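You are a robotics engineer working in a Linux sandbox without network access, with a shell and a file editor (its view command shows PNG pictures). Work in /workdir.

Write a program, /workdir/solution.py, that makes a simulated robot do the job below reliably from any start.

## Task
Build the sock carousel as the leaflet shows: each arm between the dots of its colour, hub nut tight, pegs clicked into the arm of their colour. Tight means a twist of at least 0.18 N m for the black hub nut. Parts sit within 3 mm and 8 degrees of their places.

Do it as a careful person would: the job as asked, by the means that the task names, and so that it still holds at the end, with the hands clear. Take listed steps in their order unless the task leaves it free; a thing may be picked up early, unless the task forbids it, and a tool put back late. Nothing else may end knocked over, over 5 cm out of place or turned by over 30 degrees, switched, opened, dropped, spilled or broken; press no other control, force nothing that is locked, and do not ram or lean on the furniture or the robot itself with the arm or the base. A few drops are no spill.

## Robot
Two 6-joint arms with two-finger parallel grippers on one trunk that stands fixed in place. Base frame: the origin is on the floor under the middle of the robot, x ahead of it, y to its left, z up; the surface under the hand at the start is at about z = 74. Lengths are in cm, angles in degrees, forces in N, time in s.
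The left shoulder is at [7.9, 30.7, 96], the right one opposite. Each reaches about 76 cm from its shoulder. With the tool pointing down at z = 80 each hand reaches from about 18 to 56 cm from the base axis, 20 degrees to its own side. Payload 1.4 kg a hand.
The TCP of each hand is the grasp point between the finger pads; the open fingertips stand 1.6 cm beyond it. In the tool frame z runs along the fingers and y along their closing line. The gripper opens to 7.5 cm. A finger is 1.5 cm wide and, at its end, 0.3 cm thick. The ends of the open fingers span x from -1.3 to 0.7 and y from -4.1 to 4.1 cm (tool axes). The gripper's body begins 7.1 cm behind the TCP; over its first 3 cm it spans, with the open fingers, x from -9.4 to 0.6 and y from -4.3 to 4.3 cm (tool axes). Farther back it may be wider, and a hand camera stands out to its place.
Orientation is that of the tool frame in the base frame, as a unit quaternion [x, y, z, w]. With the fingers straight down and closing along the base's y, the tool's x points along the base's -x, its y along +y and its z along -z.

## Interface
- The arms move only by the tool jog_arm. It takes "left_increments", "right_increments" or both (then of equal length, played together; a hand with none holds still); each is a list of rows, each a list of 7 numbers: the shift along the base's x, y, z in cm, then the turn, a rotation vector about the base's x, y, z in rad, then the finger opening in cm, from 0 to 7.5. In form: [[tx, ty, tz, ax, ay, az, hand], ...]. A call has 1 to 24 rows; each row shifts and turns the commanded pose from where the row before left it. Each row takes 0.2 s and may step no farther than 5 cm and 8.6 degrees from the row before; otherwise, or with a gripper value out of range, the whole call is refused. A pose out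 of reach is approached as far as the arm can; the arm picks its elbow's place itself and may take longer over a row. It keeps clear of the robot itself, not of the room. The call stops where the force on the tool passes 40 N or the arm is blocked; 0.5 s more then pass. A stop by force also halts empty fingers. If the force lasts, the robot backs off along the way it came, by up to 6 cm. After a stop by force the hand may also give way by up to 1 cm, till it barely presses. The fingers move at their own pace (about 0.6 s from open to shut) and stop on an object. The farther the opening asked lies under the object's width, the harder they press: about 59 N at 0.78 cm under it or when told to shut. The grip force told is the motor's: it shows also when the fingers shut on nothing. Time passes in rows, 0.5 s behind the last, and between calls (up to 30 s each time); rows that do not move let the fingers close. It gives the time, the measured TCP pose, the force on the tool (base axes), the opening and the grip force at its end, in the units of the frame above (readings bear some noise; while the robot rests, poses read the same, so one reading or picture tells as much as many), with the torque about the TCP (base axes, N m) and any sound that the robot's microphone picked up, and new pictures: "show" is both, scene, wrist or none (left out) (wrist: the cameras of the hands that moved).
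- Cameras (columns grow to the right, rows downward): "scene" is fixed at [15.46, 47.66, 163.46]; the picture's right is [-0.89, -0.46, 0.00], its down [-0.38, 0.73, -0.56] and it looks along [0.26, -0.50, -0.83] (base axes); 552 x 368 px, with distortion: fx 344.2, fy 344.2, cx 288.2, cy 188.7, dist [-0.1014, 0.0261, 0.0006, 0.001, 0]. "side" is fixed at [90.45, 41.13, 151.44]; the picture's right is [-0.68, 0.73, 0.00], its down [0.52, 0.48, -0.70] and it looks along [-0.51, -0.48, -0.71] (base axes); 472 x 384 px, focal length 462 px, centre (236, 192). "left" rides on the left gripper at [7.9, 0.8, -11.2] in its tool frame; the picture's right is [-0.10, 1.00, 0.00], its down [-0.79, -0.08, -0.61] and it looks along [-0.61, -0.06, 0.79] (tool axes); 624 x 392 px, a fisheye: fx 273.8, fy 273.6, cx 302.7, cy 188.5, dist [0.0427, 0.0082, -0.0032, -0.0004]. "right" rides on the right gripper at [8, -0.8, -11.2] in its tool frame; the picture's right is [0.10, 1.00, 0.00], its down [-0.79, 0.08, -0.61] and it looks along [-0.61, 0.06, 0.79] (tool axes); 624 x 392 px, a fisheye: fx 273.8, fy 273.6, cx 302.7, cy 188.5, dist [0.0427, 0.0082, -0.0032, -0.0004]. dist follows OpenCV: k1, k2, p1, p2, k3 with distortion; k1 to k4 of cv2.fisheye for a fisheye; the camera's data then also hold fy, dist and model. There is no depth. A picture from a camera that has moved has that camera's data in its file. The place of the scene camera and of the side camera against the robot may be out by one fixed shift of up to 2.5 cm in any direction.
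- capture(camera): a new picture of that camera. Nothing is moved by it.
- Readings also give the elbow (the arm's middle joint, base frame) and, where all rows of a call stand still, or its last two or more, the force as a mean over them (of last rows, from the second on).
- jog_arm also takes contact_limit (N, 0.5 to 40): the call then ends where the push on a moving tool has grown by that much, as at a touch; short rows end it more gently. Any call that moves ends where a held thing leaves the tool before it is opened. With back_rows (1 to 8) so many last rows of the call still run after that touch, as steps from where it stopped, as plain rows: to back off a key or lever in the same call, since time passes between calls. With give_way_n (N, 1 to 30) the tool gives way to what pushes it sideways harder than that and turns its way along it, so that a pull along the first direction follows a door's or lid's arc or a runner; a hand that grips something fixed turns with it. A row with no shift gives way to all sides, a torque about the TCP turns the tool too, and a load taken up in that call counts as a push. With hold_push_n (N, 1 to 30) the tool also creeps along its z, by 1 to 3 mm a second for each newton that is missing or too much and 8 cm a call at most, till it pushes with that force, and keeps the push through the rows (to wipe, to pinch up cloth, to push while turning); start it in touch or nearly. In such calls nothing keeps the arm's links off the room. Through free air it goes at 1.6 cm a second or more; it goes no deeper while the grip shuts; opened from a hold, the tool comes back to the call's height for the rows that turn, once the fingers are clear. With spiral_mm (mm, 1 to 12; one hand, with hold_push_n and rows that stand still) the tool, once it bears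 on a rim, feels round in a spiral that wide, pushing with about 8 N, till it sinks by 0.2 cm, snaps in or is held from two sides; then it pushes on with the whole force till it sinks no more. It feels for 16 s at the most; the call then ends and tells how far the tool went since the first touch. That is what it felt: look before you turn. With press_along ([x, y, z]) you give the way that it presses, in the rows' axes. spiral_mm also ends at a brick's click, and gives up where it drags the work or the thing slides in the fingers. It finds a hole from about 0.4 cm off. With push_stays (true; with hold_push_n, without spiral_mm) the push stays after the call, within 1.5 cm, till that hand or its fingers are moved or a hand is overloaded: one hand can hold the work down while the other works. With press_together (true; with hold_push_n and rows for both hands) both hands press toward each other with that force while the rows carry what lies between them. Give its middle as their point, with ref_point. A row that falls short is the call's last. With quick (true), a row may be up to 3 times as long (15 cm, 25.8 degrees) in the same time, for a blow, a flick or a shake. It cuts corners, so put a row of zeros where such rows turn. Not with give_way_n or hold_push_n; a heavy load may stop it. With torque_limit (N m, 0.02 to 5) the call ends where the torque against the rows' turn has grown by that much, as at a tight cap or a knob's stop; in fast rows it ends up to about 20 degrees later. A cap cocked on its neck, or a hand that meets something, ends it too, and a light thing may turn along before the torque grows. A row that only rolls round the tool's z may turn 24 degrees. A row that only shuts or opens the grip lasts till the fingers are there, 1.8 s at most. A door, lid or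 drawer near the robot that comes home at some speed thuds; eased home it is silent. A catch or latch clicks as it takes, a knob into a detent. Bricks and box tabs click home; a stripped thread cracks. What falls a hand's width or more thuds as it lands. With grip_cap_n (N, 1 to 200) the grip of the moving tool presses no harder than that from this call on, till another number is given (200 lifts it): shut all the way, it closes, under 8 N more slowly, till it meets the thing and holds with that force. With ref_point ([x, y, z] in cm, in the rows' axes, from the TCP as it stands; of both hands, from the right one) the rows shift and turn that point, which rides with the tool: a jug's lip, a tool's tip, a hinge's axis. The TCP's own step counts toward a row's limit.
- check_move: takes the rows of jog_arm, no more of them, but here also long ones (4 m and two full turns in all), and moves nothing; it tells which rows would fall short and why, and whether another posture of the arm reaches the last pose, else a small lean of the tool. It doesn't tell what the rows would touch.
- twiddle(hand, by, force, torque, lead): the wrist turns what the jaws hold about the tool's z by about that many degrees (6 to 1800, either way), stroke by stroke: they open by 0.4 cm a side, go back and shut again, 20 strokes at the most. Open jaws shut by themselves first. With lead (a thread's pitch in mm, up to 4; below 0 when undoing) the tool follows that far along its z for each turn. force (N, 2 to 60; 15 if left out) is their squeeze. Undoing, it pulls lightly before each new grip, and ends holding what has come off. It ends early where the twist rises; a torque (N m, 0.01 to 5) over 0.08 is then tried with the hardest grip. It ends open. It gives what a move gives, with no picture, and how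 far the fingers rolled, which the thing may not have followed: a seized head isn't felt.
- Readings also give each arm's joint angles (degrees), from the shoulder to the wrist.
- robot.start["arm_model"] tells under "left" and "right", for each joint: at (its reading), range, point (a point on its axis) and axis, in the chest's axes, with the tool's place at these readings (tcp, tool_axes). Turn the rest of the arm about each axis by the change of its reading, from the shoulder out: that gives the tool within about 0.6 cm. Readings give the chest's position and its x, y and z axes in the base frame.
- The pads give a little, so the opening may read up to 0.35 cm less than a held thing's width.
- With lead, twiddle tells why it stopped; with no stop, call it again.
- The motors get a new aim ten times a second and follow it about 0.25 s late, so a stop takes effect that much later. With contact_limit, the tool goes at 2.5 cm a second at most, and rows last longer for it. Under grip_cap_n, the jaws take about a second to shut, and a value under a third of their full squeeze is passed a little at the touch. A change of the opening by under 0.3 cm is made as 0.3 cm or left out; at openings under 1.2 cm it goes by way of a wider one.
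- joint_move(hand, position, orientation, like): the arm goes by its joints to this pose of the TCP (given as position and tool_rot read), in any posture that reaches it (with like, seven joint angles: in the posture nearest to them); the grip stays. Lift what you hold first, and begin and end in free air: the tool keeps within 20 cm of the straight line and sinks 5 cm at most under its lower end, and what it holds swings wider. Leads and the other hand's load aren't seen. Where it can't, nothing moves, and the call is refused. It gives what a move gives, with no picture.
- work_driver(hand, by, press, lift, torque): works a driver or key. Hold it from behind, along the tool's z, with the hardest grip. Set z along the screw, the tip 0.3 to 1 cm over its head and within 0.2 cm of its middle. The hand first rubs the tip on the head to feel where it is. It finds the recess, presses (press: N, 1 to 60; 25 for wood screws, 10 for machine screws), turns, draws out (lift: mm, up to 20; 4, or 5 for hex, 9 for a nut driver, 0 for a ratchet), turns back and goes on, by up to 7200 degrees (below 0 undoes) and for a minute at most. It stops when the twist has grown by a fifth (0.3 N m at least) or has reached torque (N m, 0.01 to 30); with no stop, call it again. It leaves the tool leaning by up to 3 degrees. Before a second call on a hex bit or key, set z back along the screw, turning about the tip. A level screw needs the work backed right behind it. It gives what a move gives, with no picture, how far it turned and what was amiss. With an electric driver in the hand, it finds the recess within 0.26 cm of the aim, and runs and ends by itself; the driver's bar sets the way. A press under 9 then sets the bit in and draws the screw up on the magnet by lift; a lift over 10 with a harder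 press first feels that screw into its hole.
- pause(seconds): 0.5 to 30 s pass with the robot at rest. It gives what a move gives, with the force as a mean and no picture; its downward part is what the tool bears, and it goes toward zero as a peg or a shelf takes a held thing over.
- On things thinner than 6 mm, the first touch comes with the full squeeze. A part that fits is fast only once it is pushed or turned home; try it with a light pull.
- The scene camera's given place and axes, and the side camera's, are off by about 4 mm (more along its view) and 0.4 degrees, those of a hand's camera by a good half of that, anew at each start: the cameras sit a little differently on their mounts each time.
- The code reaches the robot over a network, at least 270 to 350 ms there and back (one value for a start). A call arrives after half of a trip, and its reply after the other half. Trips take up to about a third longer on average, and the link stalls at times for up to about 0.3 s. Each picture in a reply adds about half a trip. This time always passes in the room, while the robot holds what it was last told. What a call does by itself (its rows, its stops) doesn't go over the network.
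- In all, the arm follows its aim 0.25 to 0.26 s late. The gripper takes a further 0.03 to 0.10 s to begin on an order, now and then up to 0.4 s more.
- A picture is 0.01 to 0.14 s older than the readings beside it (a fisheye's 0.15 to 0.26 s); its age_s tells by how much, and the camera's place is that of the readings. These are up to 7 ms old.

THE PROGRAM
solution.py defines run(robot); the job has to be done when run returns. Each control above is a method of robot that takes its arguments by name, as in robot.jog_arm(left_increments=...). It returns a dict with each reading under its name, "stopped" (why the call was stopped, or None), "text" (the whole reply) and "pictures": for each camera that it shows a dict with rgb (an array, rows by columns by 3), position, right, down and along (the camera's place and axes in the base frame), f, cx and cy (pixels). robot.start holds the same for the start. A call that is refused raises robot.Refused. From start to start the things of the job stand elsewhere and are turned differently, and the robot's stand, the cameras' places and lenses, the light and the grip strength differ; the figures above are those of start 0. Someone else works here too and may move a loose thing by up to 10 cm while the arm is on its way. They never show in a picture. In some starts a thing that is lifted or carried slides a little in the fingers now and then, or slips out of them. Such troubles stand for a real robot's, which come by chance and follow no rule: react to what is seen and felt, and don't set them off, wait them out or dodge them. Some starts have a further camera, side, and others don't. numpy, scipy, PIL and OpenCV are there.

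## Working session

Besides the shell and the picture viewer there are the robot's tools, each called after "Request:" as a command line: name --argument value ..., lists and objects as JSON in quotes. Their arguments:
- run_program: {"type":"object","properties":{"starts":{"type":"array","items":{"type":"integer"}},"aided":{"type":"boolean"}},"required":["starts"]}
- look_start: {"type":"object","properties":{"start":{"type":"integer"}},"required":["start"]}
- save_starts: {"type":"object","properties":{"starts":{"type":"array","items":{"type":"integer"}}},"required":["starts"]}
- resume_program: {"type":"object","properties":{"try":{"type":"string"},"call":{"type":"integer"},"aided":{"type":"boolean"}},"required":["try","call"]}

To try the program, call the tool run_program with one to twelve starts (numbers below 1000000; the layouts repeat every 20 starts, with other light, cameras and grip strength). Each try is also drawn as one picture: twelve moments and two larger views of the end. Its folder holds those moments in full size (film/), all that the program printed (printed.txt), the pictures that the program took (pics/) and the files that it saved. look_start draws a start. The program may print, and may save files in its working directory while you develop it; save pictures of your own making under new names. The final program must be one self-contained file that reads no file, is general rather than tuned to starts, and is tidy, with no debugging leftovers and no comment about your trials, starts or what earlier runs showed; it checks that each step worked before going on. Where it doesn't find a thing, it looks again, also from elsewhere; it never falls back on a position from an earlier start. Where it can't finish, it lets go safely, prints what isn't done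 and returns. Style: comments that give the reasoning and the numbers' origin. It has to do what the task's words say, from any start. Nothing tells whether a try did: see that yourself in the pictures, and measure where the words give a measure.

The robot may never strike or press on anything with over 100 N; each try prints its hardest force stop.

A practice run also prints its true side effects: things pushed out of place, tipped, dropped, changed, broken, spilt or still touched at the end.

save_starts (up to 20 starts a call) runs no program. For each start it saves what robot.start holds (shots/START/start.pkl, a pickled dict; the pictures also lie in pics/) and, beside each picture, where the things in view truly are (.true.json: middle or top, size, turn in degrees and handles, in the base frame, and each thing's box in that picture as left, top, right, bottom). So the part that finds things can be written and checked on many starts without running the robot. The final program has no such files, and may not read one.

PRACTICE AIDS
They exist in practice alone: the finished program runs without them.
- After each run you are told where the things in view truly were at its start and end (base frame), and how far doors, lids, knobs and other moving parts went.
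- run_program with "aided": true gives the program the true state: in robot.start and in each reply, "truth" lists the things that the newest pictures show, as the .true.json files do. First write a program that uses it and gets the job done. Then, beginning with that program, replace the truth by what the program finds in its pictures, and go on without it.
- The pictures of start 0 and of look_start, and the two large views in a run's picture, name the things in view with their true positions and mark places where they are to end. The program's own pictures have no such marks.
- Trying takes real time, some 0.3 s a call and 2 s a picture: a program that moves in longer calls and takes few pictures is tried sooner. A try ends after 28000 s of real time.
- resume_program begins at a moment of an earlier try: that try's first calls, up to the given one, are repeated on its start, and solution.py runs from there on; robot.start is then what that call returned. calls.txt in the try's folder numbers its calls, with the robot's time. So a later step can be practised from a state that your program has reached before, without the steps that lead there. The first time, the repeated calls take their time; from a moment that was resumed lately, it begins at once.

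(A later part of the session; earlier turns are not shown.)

Request:
run_program --starts '[0]' --aided true

```text
start 0: the program ran to its end; ended at 44 s after 31 calls; force stops 0; side effects: none; picture: runs/002_start0/film.png
truly, at the start (base frame, cm): red carousel arm middle [32.5, -36.0, 75.6], turned -90.0 degrees; orange carousel arm middle [32.5, 14.0, 75.6], turned -90.0 degrees; yellow carousel arm middle [37.5, -36.0, 75.6], turned -90.0 degrees; green carousel arm middle [42.5, 14.0, 75.6], turned -90.0 degrees; blue carousel arm middle [42.5, -36.0, 75.6], turned -90.0 degrees; purple carousel arm middle [37.5, 14.0, 75.6], turned -90.0 degrees; red swivel peg middle [55.0, 9.5, 78.7], turned 0.0 degrees; red swivel peg middle [49.0, -41.9, 78.7], turned 0.0 degrees; orange swivel peg middle [49.0, 14.7, 78.7], turned 0.0 degrees; orange swivel peg middle [49.0, -31.5, 78.7], turned 0.0 degrees; yellow swivel peg middle [55.0, -41.9, 78.7], turned 0.0 degrees; yellow swivel peg middle [55.0, 14.7, 78.7], turned 0.0 degrees; green swivel peg middle [55.0, -31.5, 78.7], turned 0.0 degrees; green swivel peg middle [49.0, 19.9, 78.7], turned 0.0 degrees; blue swivel peg middle [49.0, -36.7, 78.7], turned 0.0 degrees; blue swivel peg middle [49.0, 9.5, 78.7], turned 0.0 degrees
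truly, at the end (base frame, cm): red carousel arm middle [32.5, -36.0, 75.6], turned -90.0 degrees; orange carousel arm middle [32.5, 14.0, 75.6], turned -90.0 degrees; yellow carousel arm middle [37.5, -36.0, 75.6], turned -90.0 degrees; green carousel arm middle [42.5, 14.0, 75.6], turned -90.0 degrees; blue carousel arm middle [42.5, -36.0, 75.6], turned -90.0 degrees; purple carousel arm middle [37.5, 14.0, 75.6], turned -90.0 degrees; red swivel peg middle [55.0, 9.5, 78.7], turned 0.0 degrees; red swivel peg middle [49.0, -41.9, 78.7], turned 0.0 degrees; orange swivel peg middle [49.0, 14.7, 78.7], turned 0.0 degrees; orange swivel peg middle [49.0, -31.5, 78.7], turned 0.0 degrees; yellow swivel peg middle [55.0, -41.9, 78.7], turned 0.0 degrees; yellow swivel peg middle [55.0, 14.7, 78.7], turned 0.0 degrees; green swivel peg middle [55.0, -31.5, 78.7], turned 0.0 degrees; green swivel peg middle [49.0, 19.9, 78.7], turned 0.0 degrees; blue swivel peg middle [49.0, -36.7, 78.7], turned 0.0 degrees; blue swivel peg middle [49.0, 9.5, 78.7], turned 0.0 degrees
.8
right go [54. -6. 95.] -> [53.78 -5.8  95.6 ] err [-0.22  0.2   0.6 ] [ 1.215 -0.782  1.104] w 7.49 f [-8.8 -5.8 -2.5] q [ 29.7  39.3   0.   61.2  46.8 105.4  24.5] None t 10.5
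right go [ 54. -18.  98.] -> [ 53.91 -18.18  96.8 ] err [-0.09 -0.18 -1.2 ] [-1.057  1.717 -1.116] w 7.49 f [7.2 3.7 2.2] q [ 16.6  25.2   0.   81.7  36.3 101.6  13.4] None t 13.0
right go [ 40. -11.  90.] -> [ 40.31 -11.52  90.07] err [ 0.31 -0.52  0.07] [-0.573 -1.604  0.344] w 7.49 f [-6.9 -3.  -1.8] q [26.  35.7  0.  75.5 67.6 91.2 25.7] None t 15.7
right go [ 40. -11.  82.] -> [ 40.35 -11.4   83.09] err [ 0.35 -0.4   1.09] [-0.688 -1.146  0.229] w 7.49 f [ 0.4 -0.5  2.3] q [26.1 40.4  0.  84.1 54.8 91.1 25.9] None t 17.7
right go [ 38. -11.  80.] -> [ 37.38 -11.26  79.21] err [-0.62 -0.26 -0.79] [-0.252  3.091  0.77 ] w 7.49 f [ 4.3  1.7 -1.4] q [ 31.5  28.2   0.  114.1  23.2  98.8  29.5] None t 19.8
right go [ 38. -20.  88.] -> [ 37.84 -20.05  87.47] err [-0.16 -0.05 -0.53] [-1.146 -0.573 -0.573] w 7.49 f [-3.8  0.1 -1.9] q [15.8 26.   0.  96.6 57.  91.2 16.5] None t 22.4
right go [ 34. -36.  80.] -> [ 34.01 -36.12  80.55] err [ 0.01 -0.12  0.55] [-1.146  0.344 -0.688] w 7.49 f [1.3 0.2 1. ] q [-10.2  24.8   0.  116.6  38.7  91.2  -9.5] None t 24.8
right go [ 36. -46.  80.] -> [ 36.03 -46.24  80.48] err [ 0.03 -0.24  0.48] [-1.719 -0.917 -0.573] w 7.49 f [-5.2  3.2  1.4] q [-24.9  32.7   0.  103.8  42.   91.2 -24.2] None t 27.1
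right go [ 33. -46.  79.] -> [ 32.35 -45.73  78.35] err [-0.65  0.27 -0.65] [ 0.621  2.705 -0.545] w 7.49 f [ 5.  -1.1 -1.6] q [-35.   15.    0.  139.5   2.7  74.5 -31.1] None t 29.6
right go [ 42. -36.  82.] -> [ 41.9  -35.85  82.21] err [-0.1   0.15  0.21] [ 0.61  -1.488  0.957] w 7.49 f [-5.6 -0.2  0.2] q [-10.6  17.3   0.  124.4  12.3  84.4 -10.2] None t 32.1
right go [ 42. -36.  90.] -> [ 42.15 -35.91  90.23] err [0.15 0.09 0.23] [ 0.802 -1.948  0.229] w 7.49 f [-6.7 -0.1 -2.4] q [-8.7 30.4  0.  83.3 64.4 88.9 -8.9] None t 34.4
right go [ 47. -31.  86.] -> [ 47.04 -31.11  87.27] err [ 0.04 -0.11  1.27] [ 0.904 -0.821  0.704] w 7.49 f [ 1.1 -1.1  3. ] q [-3.8 32.9  0.  85.5 56.6 98.1 65.2] None t 37.6
right go [ 36. -36.  92.] -> [ 36.92 -36.24  91.59] err [ 0.92 -0.24 -0.41] [-1.26  -0.688 -0.802] w 7.49 f [ 6.2  0.2 -0.2] q [-9.6 19.5  0.  96.2 63.5 91.1 -8.8] None t 41.3
right go [ 36. -36.  92.] -> [ 36.58 -36.22  91.5 ] err [ 0.58 -0.22 -0.5 ] [-1.146  0.    -0.229] w 0.0 f [ 6.3 -0.4  0.6] q [-9.6 19.5  0.  96.5 63.8 91.1 -9.4] None t 43.5
```

```bash
cd /workdir/runs/002_start0; ls . pics film; head -60 printed.txt; cat calls.txt | head; cat pics/002*.true.json | head -c 600
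```

```text
.:
calls.txt
film
film.png
log.pkl
pics
printed.txt
solution.py

film:
00_0s.png
01_6s.png
02_6s.png
03_11s.png
04_16s.png
05_22s.png
06_22s.png
07_27s.png
08_34s.png
09_41s.png
10_41s.png
11_44s.png

pics:
000_left.json
000_left.png
000_right.json
000_right.png
000_scene.json
000_scene.png
000_side.json
000_side.png
002_right.json
002_right.png
005_right.json
005_right.png
007_right.json
007_right.png
009_right.json
009_right.png
012_right.json
012_right.png
014_right.json
014_right.png
017_right.json
017_right.png
019_right.json
019_right.png
023_right.json
023_right.png
025_right.json
025_right.png
028_right.json
028_right.png
030_right.json
030_right.png
034_right.json
034_right.png
038_right.json
038_right.png
['Refused', '_answer', '_n', 'start']
right go [ 40. -36.  95.] -> [ 39.74 -36.17  95.27] err [-0.26 -0.17  0.27] [-0.458 -0.688  0.573] w 7.49 f [-6.6  0.4 -2.2] q [-9.1 24.8  0.  80.3 74.1 90.2 -9.5] None t 2.9
time: 2.9
left_position: [29.47, 39.99, 95.94]
left_tool_rot: [-0.008, 1.0, 0.002, -0.02]
left_ft_force: [-0.4, -1.3, 1.2]
left_ft_torque: [-0.04, -0.02, 0.01]
left_grip_width: 7.49
left_grip_force: 0.1
left_joint angles: [-19.4, 7.4, 0.0, 101.8, 72.9, 90.9, -18.5]
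left_elbow: [11.1, 31.82, 122.18]
right_position: [39.74, -36.17, 95.27]
right_tool_rot: [-0.005, 1.0, -0.004, 0.006]
right_ft_force: [-6.6, 0.4, -2.2]
right_ft_torque: [-0.03, -0.08, 0.05]
right_grip_width: 7.49
right_grip_force: 0.0
right_joint angles: [-9.1, 24.8, 0.0, 80.3, 74.1, 90.2, -9.5]
right_elbow: [18.9, -32.11, 119.99]
right joints allow a turn about the tool's z of: [130.0, -110.0]
chest position: [-0.01, -0.01, 96.01]
chest axes: [[1.0, 0.0, 0.0], [0.0, 1.0, 0.0], [0.0, 0.0, 1.0]]
dict_keys(['stopped', 'text', 'taken', 'truth', 'pictures'])
taken
right go [ 45. -20.  97.] -> [ 44.73 -19.76  96.42] err [-0.27  0.24 -0.58] [0.249 2.403 0.994] w 7.49 f [7.  1.5 2. ] q [15.5 17.1  0.  88.7 52.2 95.3 13.6] None t 5.6
right go [ 52. -20.  90.] -> [ 51.76 -19.42  90.99] err [-0.24  0.58  0.99] [1.421 0.087 0.448] w 7.49 f [-0.5 -0.4  1.9] q [14.3 23.8  0.  95.8 26.  96.7 12.1] None t 7.8
right go [54. -6. 95.] -> [53.78 -5.8  95.6 ] err [-0.22  0.2   0.6 ] [ 1.215 -0.782  1.104] w 7.49 f [-8.8 -5.8 -2.5] q [ 29.7  39.3   0.   61.2  46.8 105.4  24.5] None t 10.5
right go [ 54. -18.  98.] -> [ 53.91 -18.18  96.8 ] err [-0.09 -0.18 -1.2 ] [-1.057  1.717 -1.116] w 7.49 f [7.2 3.7 2.2] q [ 16.6  25.2   0.   81.7  36.3 101.6  13.4] None t 13.0
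right go [ 40. -11.  90.] -> [ 40.31 -11.52  90.07] err [ 0.31 -0.52  0.07] [-0.573 -1.604  0.344] w 7.49 f [-6.9 -3.  -1.8] q [26.  35.7  0.  75.5 67.6 91.2 25.7] None t 15.7
right go [ 40. -11.  82.] -> [ 40.35 -11.4   83.09] err [ 0.35 -0.4   1.09] [-0.688 -1.146  0.229] w 7.49 f [ 0.4 -0.5  2.3] q [26.1 40.4  0.  84.1 54.8 91.1 25.9] None t 17.7
right go [ 38. -11.  80.] -> [ 37.38 -11.26  79.21] err [-0.62 -0.26 -0.79] [-0.252  3.091  0.77 ] w 7.49 f [ 4.3  1.7 -1.4] q [ 31.5  28.2   0.  114.1  23.2  98.8  29.5] None t 19.8
right go [ 38. -20.  88.] -> [ 37.84 -20.05  87.47] err [-0.16 -0.05 -0.53] [-1.146 -0.573 -0.573] w 7.49 f [-3.8  0.1 -1.9] q [15.8 26.   0.  96.6 57.  91.2 16.5] None t 22.4
right go [ 34. -36.  80.] -> [ 34.01 -36.12  80.55] err [ 0.01 -0.12  0.55] [-1.146  0.344 -0.688] w 7.49 f [1.3 0.2 1. ] q [-10.2  24.8   0.  116.6  38.7  91.2  -9.5] None t 24.8
right go [ 36. -46.  80.] -> [ 36.03 -46.24  80.48] err [ 0.03 -0.24  0.48] [-1.719 -0.917 -0.573] w 7.49 f [-5.2  3.2  1.4] q [-24.9  32.7   0.  103.8  42.   91.2 -24.2] None t 27.1
right go [ 33. -46.  79.] -> [ 32.35 -45.73  78.35] err [-0.65  0.27 -0.65] [ 0.621  2.705 -0.545] w 7.49 f [ 5.  -1.1 -1.6] q [-35.   15.    0.  139.5   2.7  74.5 -31.1] None t 29.6
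right go [ 42. -36.  82.] -> [ 41.9  -35.85  82.21] err [-0.1   0.15  0.21] [ 0.61  -1.488  0.957] w 7.49 f [-5.6 -0.2  0.2] q [-10.6  17.3   0.  124.4  12.3  84.4 -10.2] None t 32.1
right go [ 42. -36.  90.] -> [ 42.15 -35.91  90.23] err [0.15 0.09 0.23] [ 0.802 -1.948  0.229] w 7.49 f [-6.7 -0.1 -2.4] q [-8.7 30.4  0.  83.3 64.4 88.9 -8.9] None t 34.4
right go [ 47. -31.  86.] -> [ 47.04 -31.11  87.27] err [ 0.04 -0.11  1.27] [ 0.904 -0.821  0.704] w 7.49 f [ 1.1 -1.1  3. ] q [-3.8 32.9  0.  85.5 56.6 98.1 65.2] None t 37.6
right go [ 36. -36.  92.] -> [ 36.92 -36.24  91.59] err [ 0.92 -0.24 -0.41] [-1.26  -0.688 -0.802] w 7.49 f [ 6.2  0.2 -0.2] q [-9.6 19.5  0.  96.2 63.5 91.1 -8.8] None t 41.3
right go [ 36. -36.  92.] -> [ 36.58 -36.22  91.5 ] err [ 0.58 -0.22 -0.5 ] [-1.146  0.    -0.229] w 0.0 f [ 6.3 -0.4  0.6] q [-9.6 19.5  0.  96.5 63.8 91.1 -9.4] None t 43.5
1 2.9 s jog_arm
2 3.2 s capture
3 5.6 s jog_arm
4 5.9 s capture
5 7.8 s jog_arm
6 8.2 s capture
7 10.5 s jog_arm
8 10.8 s capture
9 13.0 s jog_arm
10 13.3 s capturecat: 'pics/002*.true.json': No such file or directory
```

```bash
cd /workdir/dev; cat > mont.py <<'E'
import sys
from PIL import Image, ImageDraw
def mont(files,out,cols=2,scale=1.5,crop=None):
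    ims=[]
    for f in files:
        im=Image.open(f).convert('RGB')
        if crop: im=im.crop(crop)
        im=im.resize((int(im.width*scale),int(im.height*scale)),Image.LANCZOS)
        ImageDraw.Draw(im).text((3,3),f.split('/')[-1],fill='yellow'); ims.append(im)
    w=max(i.width for i in ims);h=max(i.height for i in ims)
    W=Image.new('RGB',(w*cols,h*((len(ims)+cols-1)//cols)))
    for k,i in enumerate(ims): W.paste(i,((k%cols)*w,(k//cols)*h))
    W.save(out)
if __name__=='__main__':
    a=sys.argv; crop=tuple(map(int,a[4].split(','))) if a[4]!='-' else None
    mont(a[5:],a[1],int(a[2]),float(a[3]),crop)
E
P=../runs/002_start0/pics
python3 - <<'E'
from PIL import Image
P='../runs/002_start0/pics'
for n in ['007','009','012']:
    im=Image.open(f'{P}/{n}_right.png').rotate(180); im.resize((im.width*2,im.height*2),Image.LANCZOS).save(f'/tmp/l{n}.png')
E
python3 mont.py /tmp/a.png 2 0.8 - /tmp/l007.png /tmp/l009.png /tmp/l012.png
python3 mont.py /tmp/b.png 2 1.5 - $P/014_right.png $P/017_right.png $P/019_right.png $P/023_right.png
python3 mont.py /tmp/c.png 2 1.5 - $P/025_right.png $P/028_right.png $P/030_right.png $P/034_right.png $P/038_right.png $P/002_right.png
```

```text
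(no output)
```

View /tmp/a.png

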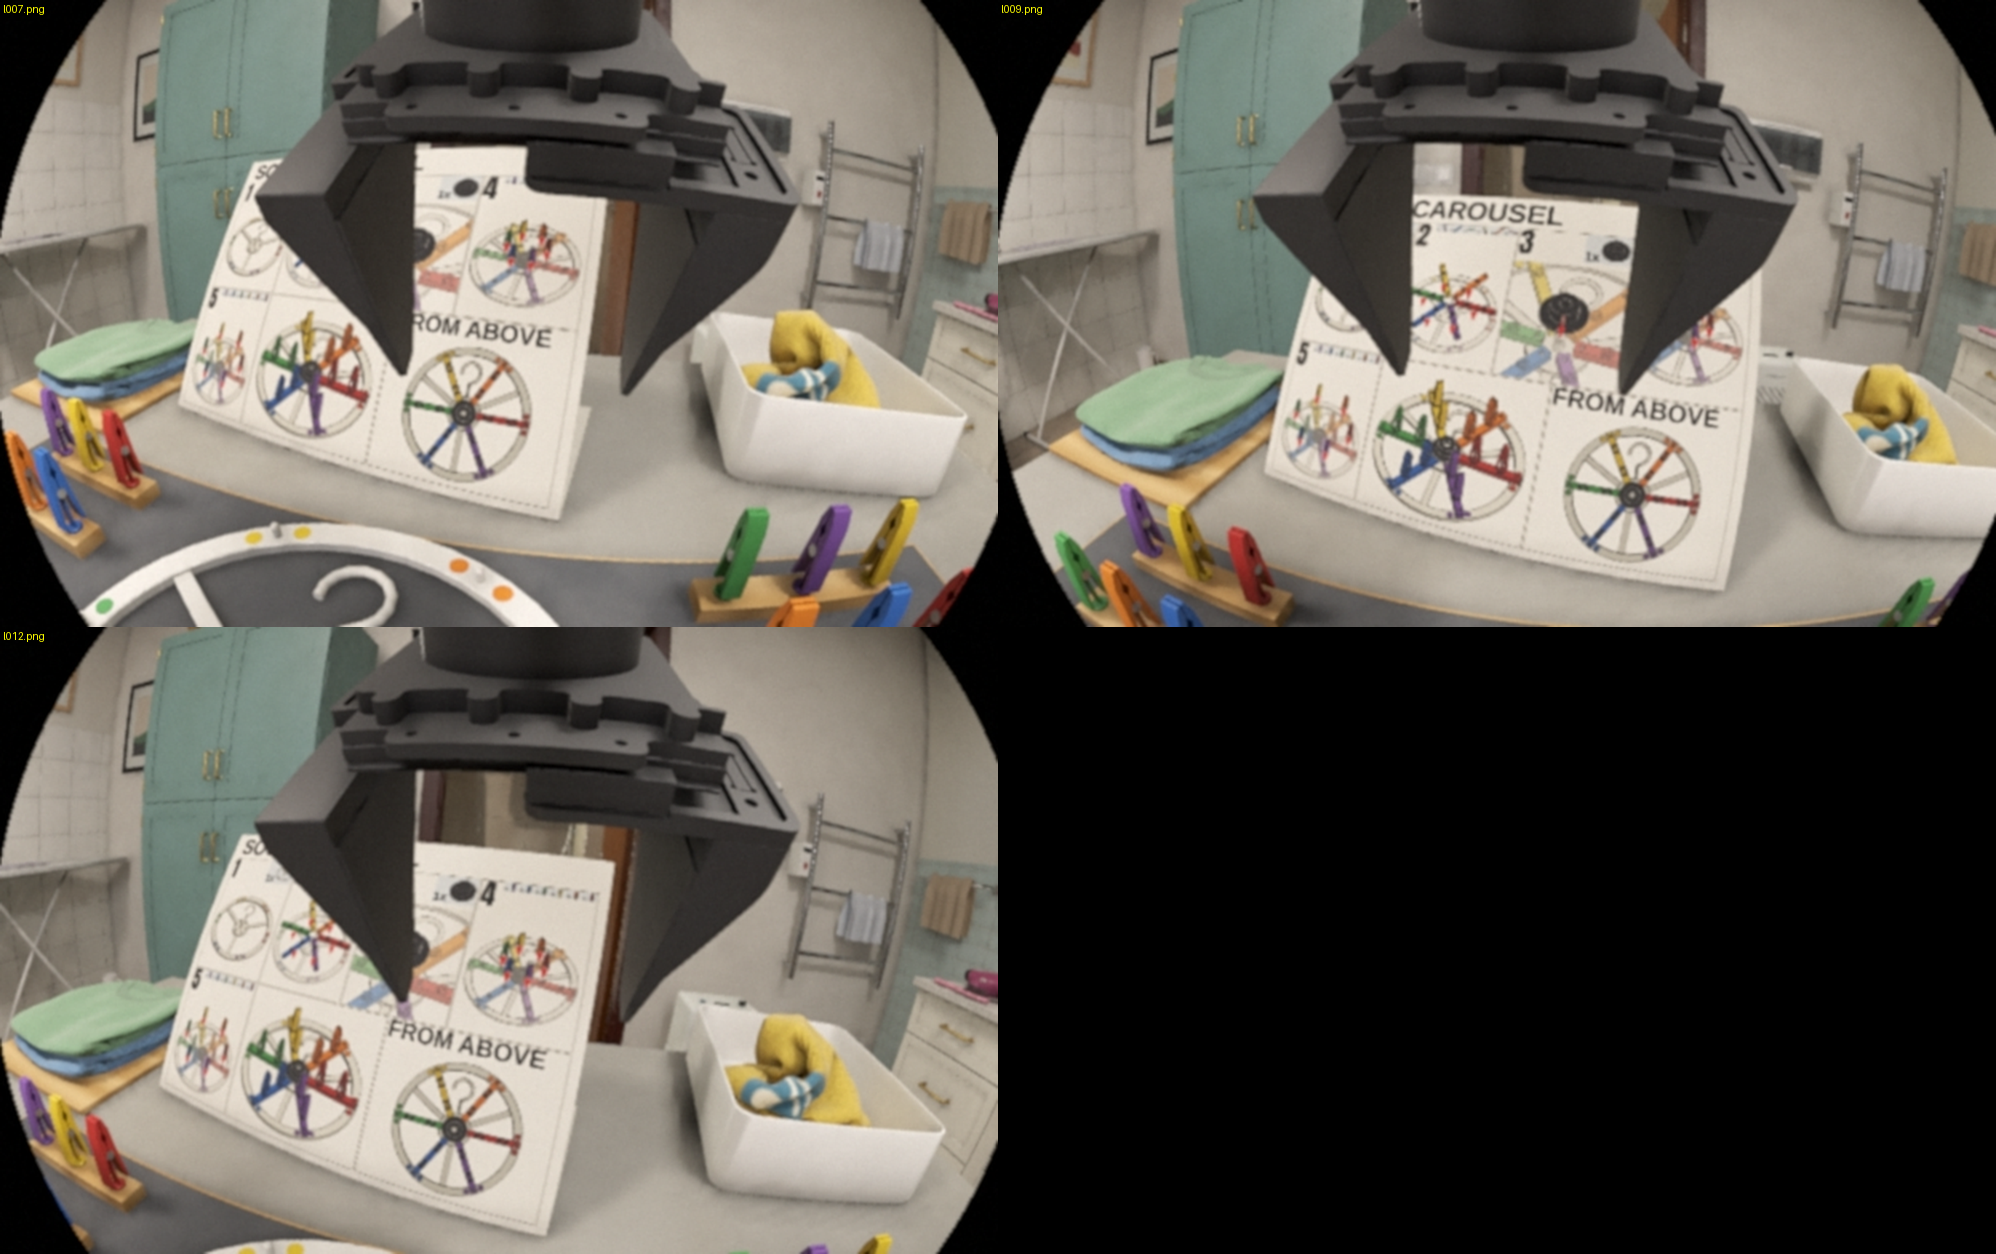

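View /tmp/b.png

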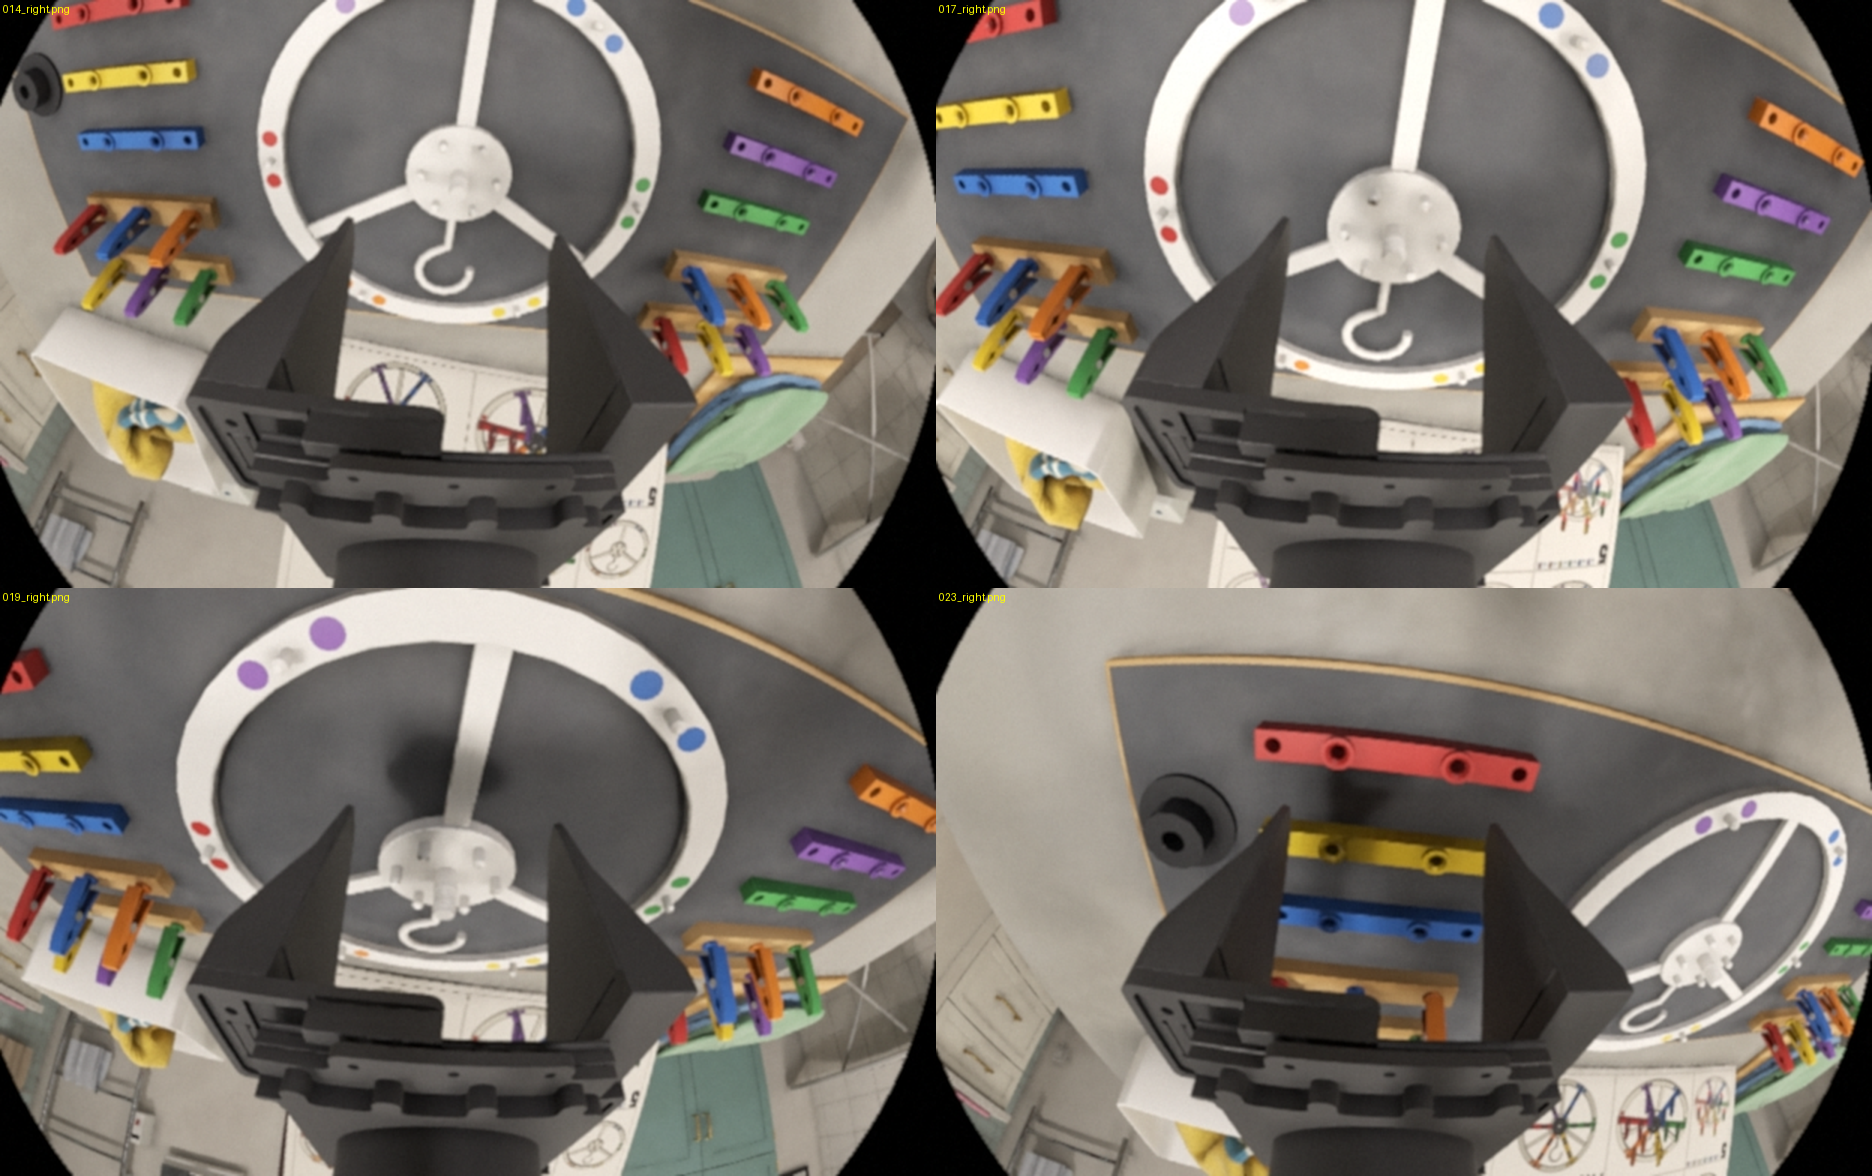

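View /tmp/c.png

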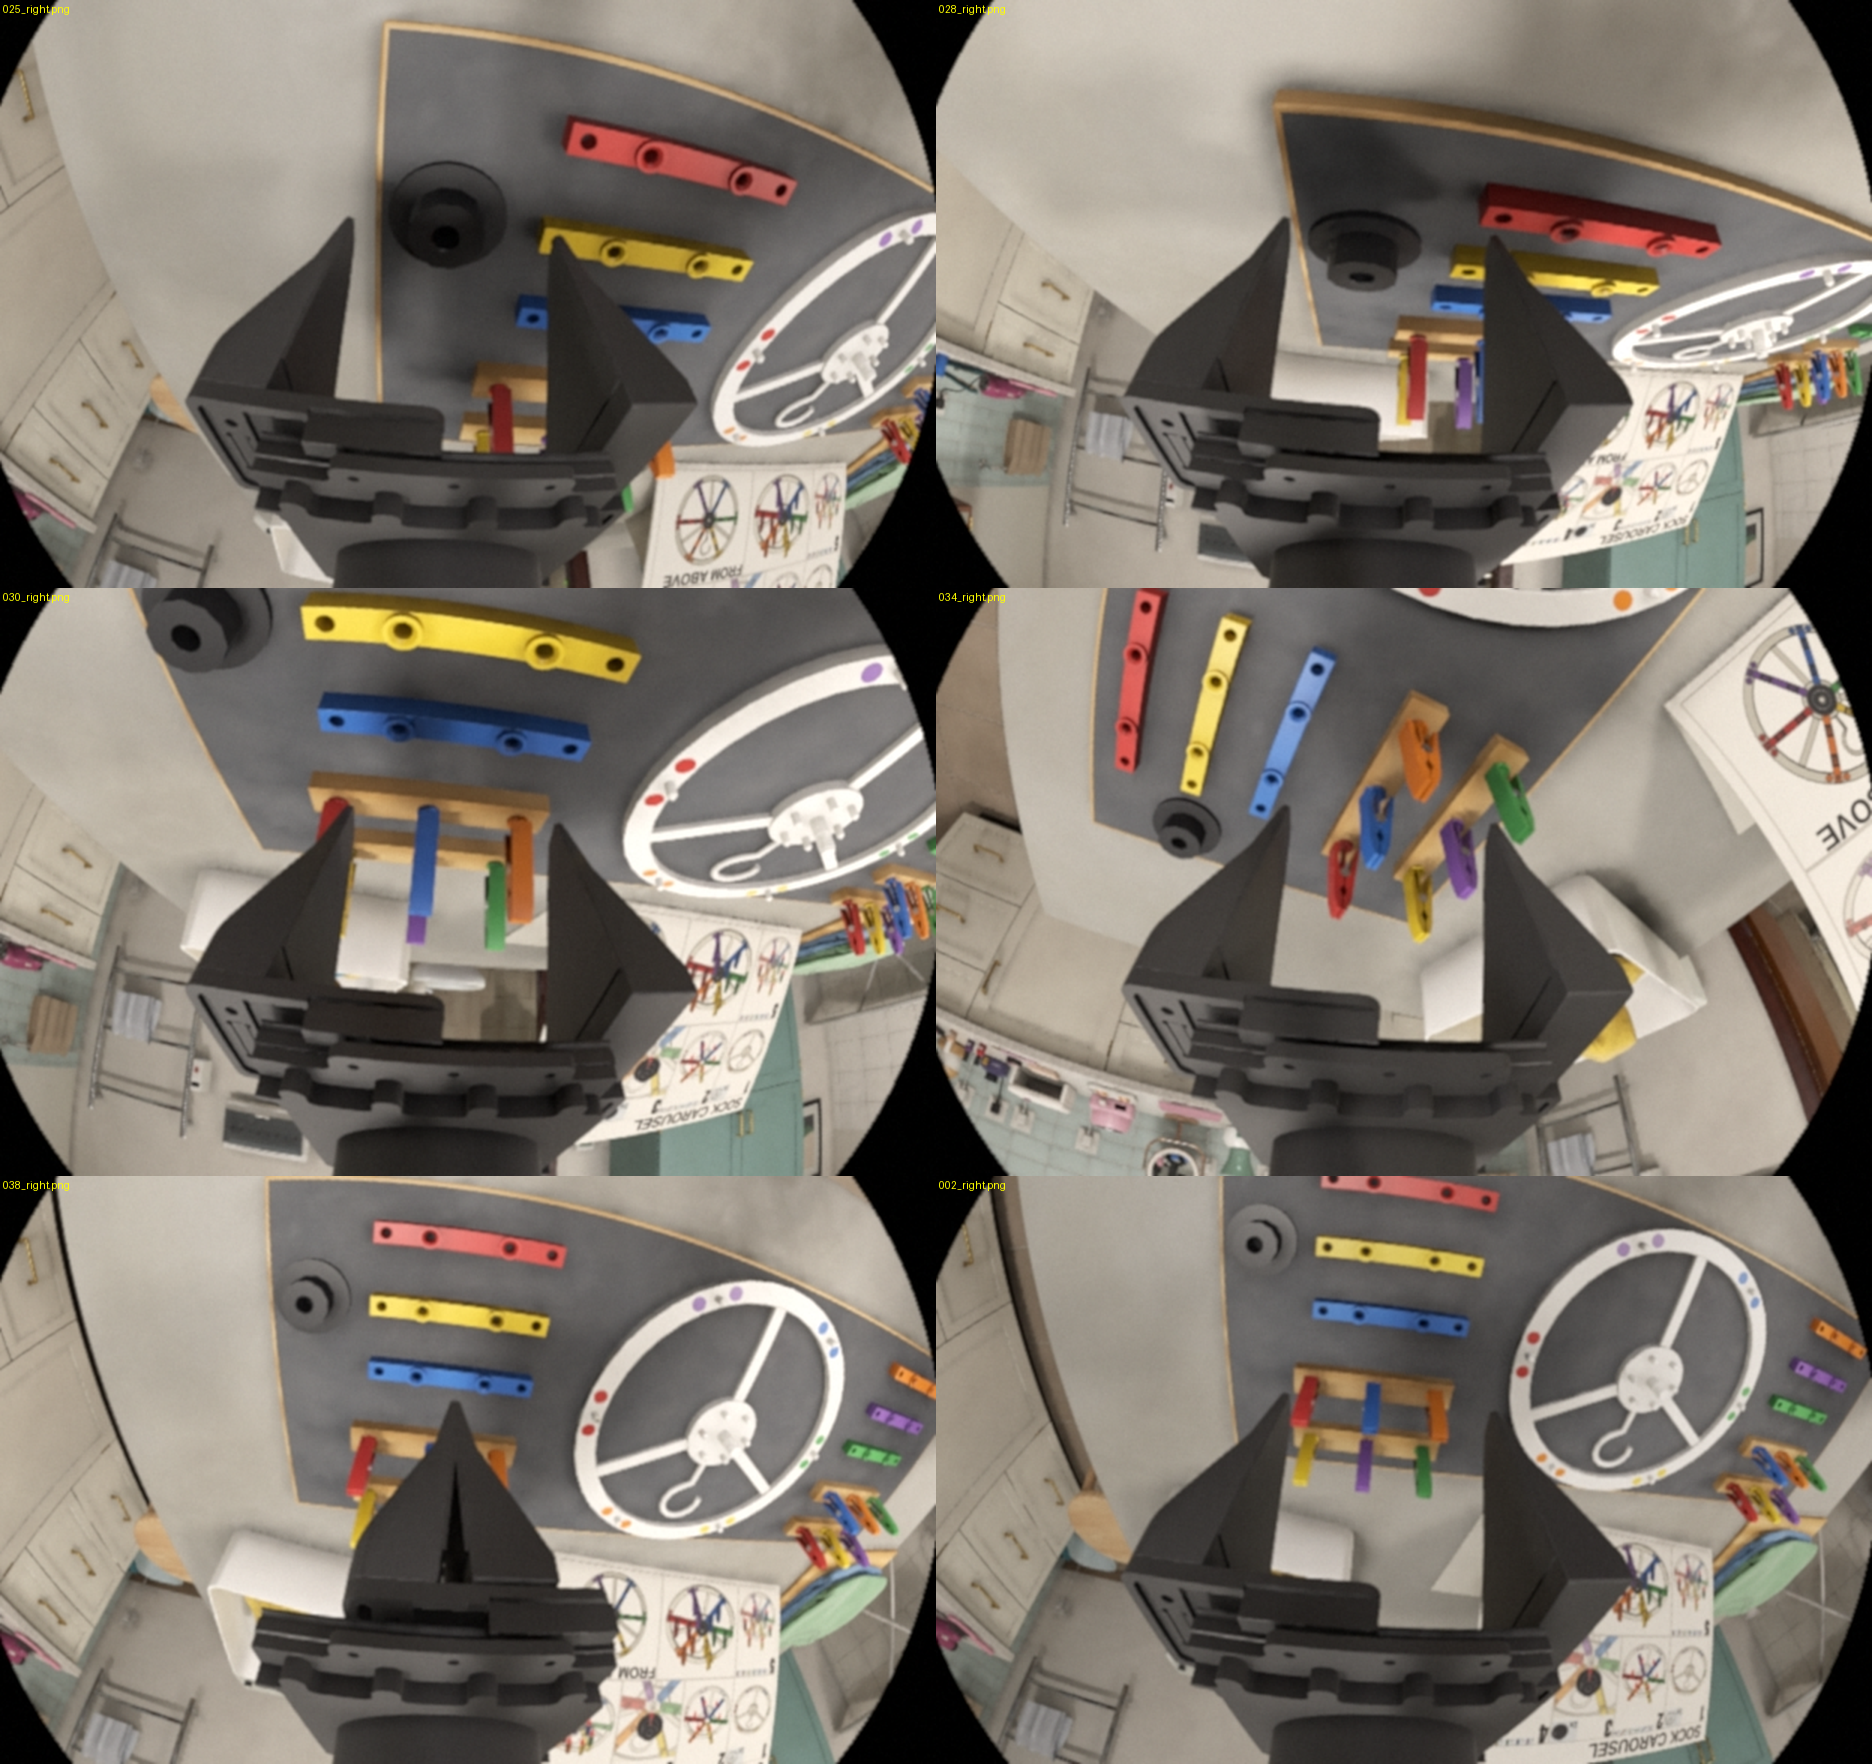

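View /workdir/runs/002_start0/film.png

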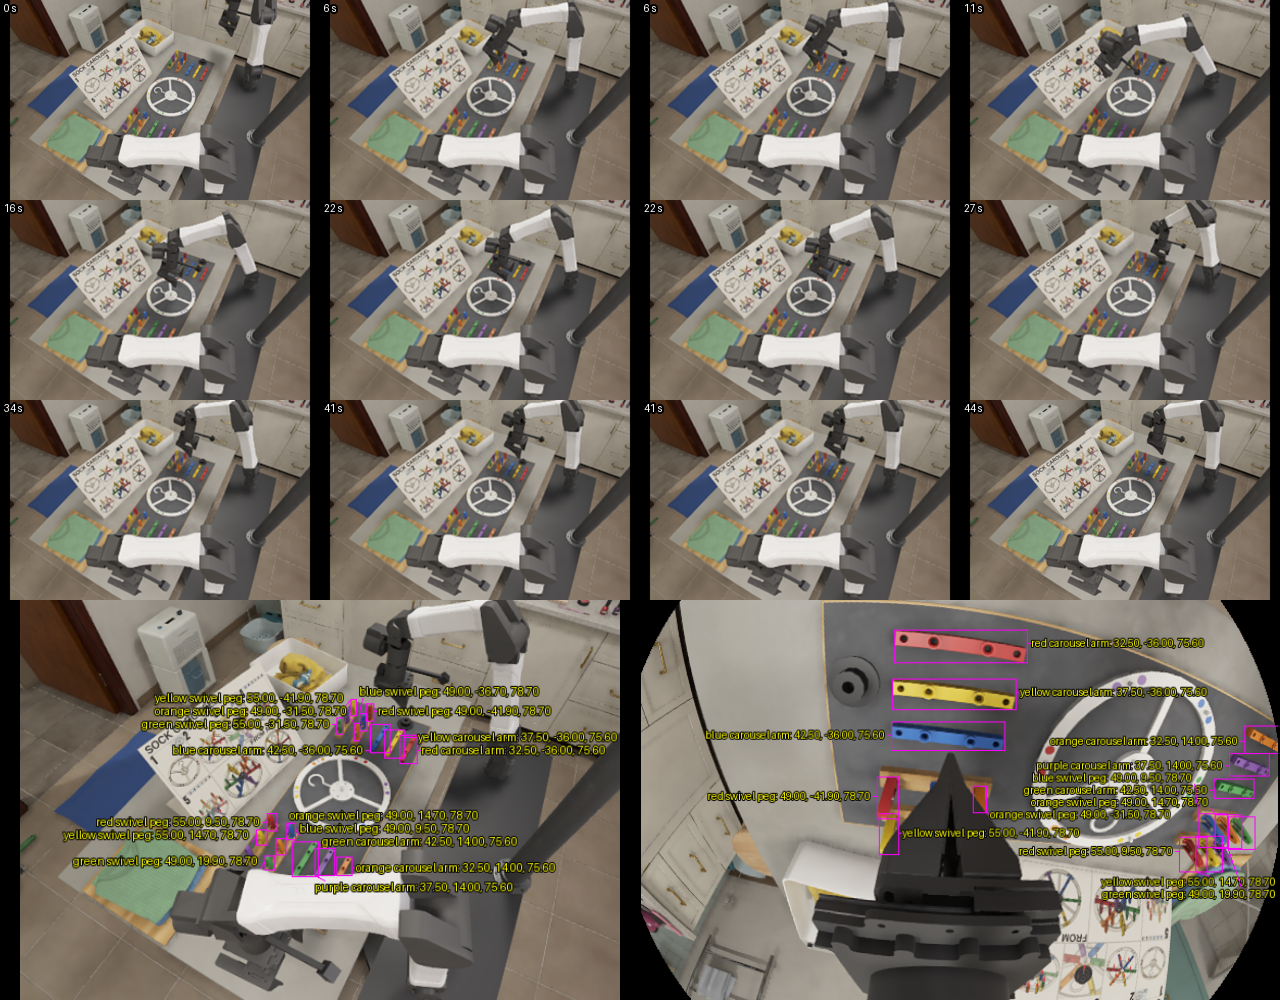

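```bash
cd /workdir/dev; cat > cam.py <<'E'
import numpy as np, cv2, pickle
class Cam:
    def __init__(s,p):
        s.rgb=p.get('rgb'); s.c=np.array(p['position'],float)
        R=np.array([p['right'],p['down'],p['along']],float).T
        u,_,vt=np.linalg.svd(R); s.R=u@vt
        s.fx=p['f']; s.fy=p.get('fy',p['f']); s.cx=p['cx']; s.cy=p['cy']; s.model=p.get('model'); s.k=np.array(p.get('dist',[0]*5),float)
    def proj(s,P):
        X=(np.asarray(P,float)-s.c)@s.R
        return s.projc(X)
    def projc(s,X):
        x,y,z=X[...,0],X[...,1],X[...,2]; k=s.k
        if s.model=='fisheye':
            r=np.hypot(x,y)+1e-12; t=np.arctan2(r,z); t2=t*t
            d=t*(1+t2*(k[0]+t2*(k[1]+t2*(k[2]+t2*k[3]))))/r
            a,b=x*d,y*d
        else:
            x,y=x/z,y/z; r2=x*x+y*y; g=1+r2*(k[0]+r2*(k[1]+r2*k[4]))
            a=x*g+2*k[2]*x*y+k[3]*(r2+2*x*x); b=y*g+k[2]*(r2+2*y*y)+2*k[3]*x*y
        return np.stack([s.fx*a+s.cx,s.fy*b+s.cy],-1)
    def ray(s,uv):
        uv=np.asarray(uv,float).reshape(-1,1,2); K=np.array([[s.fx,0,s.cx],[0,s.fy,s.cy],[0,0,1]])
        n=(cv2.fisheye.undistortPoints(uv,K,s.k) if s.model=='fisheye' else cv2.undistortPoints(uv,K,s.k)).reshape(-1,2)
        d=np.c_[n,np.ones(len(n))]@s.R.T
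        return d/np.linalg.norm(d,axis=1)[:,None]
    def onz(s,uv,z):
        d=s.ray(uv); return s.c+d*((z-s.c[2])/d[:,2])[:,None]
def ortho(cam,x0,x1,y0,y1,z,res):
    xs=np.arange(x1,x0,-res); ys=np.arange(y1,y0,-res)
    X,Y=np.meshgrid(xs,ys,indexing='ij'); P=np.stack([X,Y,np.full_like(X,z)],-1)
    uv=cam.proj(P).astype(np.float32)
    return cv2.remap(cam.rgb,uv[...,0],uv[...,1],cv2.INTER_CUBIC)
def tri(cams,uvs):
    A=np.zeros((3,3));b=np.zeros(3)
    for c,u in zip(cams,uvs):
        d=c.ray(u)[0]; M=np.eye(3)-np.outer(d,d); A+=M; b+=M@c.c
    return np.linalg.solve(A,b)
E
python3 - <<'E'
from cam import *
from PIL import Image
d=pickle.load(open('../shots/0/start.pkl','rb'))
sc,sd=Cam(d['pictures']['scene']),Cam(d['pictures']['side'])
print('hub',sc.onz([888/3,526/3],75.7),sd.onz([632/3,613/3],75.7))
print('leaflet foot',sc.onz([[523/3,655/3],[786/3,412/3]],74))
print('leaflet top',tri([sc,sd],[[324/3,412/3],[362/3,1110/3]]),tri([sc,sd],[[664/3,178/3],[5/3,515/3]]))
print('board',sd.onz(np.array([[455,335],[180,487],[932,1107],[1195,793]])/3,74.9))
print('nut',sc.onz([1063/3,342/3],75.2),sd.onz([405/3,382/3],75.2))
print('tub',sc.onz([803/3,308/3],74), sc.onz([900/3,235/3],74))
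o=[ortho(c,20,70,-60,35,75.6,0.06) for c in (sc,sd)]
Image.fromarray(np.vstack(o)).save('/tmp/a.png')
E
```

```text
hub [[ 43.21051565 -11.30041898  75.7       ]] [[ 42.38703134 -11.23060113  75.7       ]]
leaflet foot [[ 69.04662918  18.70815923  74.        ]
 [ 61.8356535  -21.83026826  74.        ]]
leaflet top [ 83.04110276  16.7160095  100.89648844] [ 75.93886301 -24.3150295  100.12383673]
board [[ 27.96642998 -49.18139557  74.9       ]
 [ 57.24891915 -49.34865598  74.9       ]
 [ 57.29800372  27.56677664  74.9       ]
 [ 27.84732515  27.67877764  74.9       ]]
nut [[ 36.91307859 -46.69828434  75.2       ]] [[ 35.87586777 -46.58086138  75.2       ]]
tub [[ 68.92653507 -38.45373268  74.        ]] [[ 64.44978355 -57.38489792  74.        ]]
```

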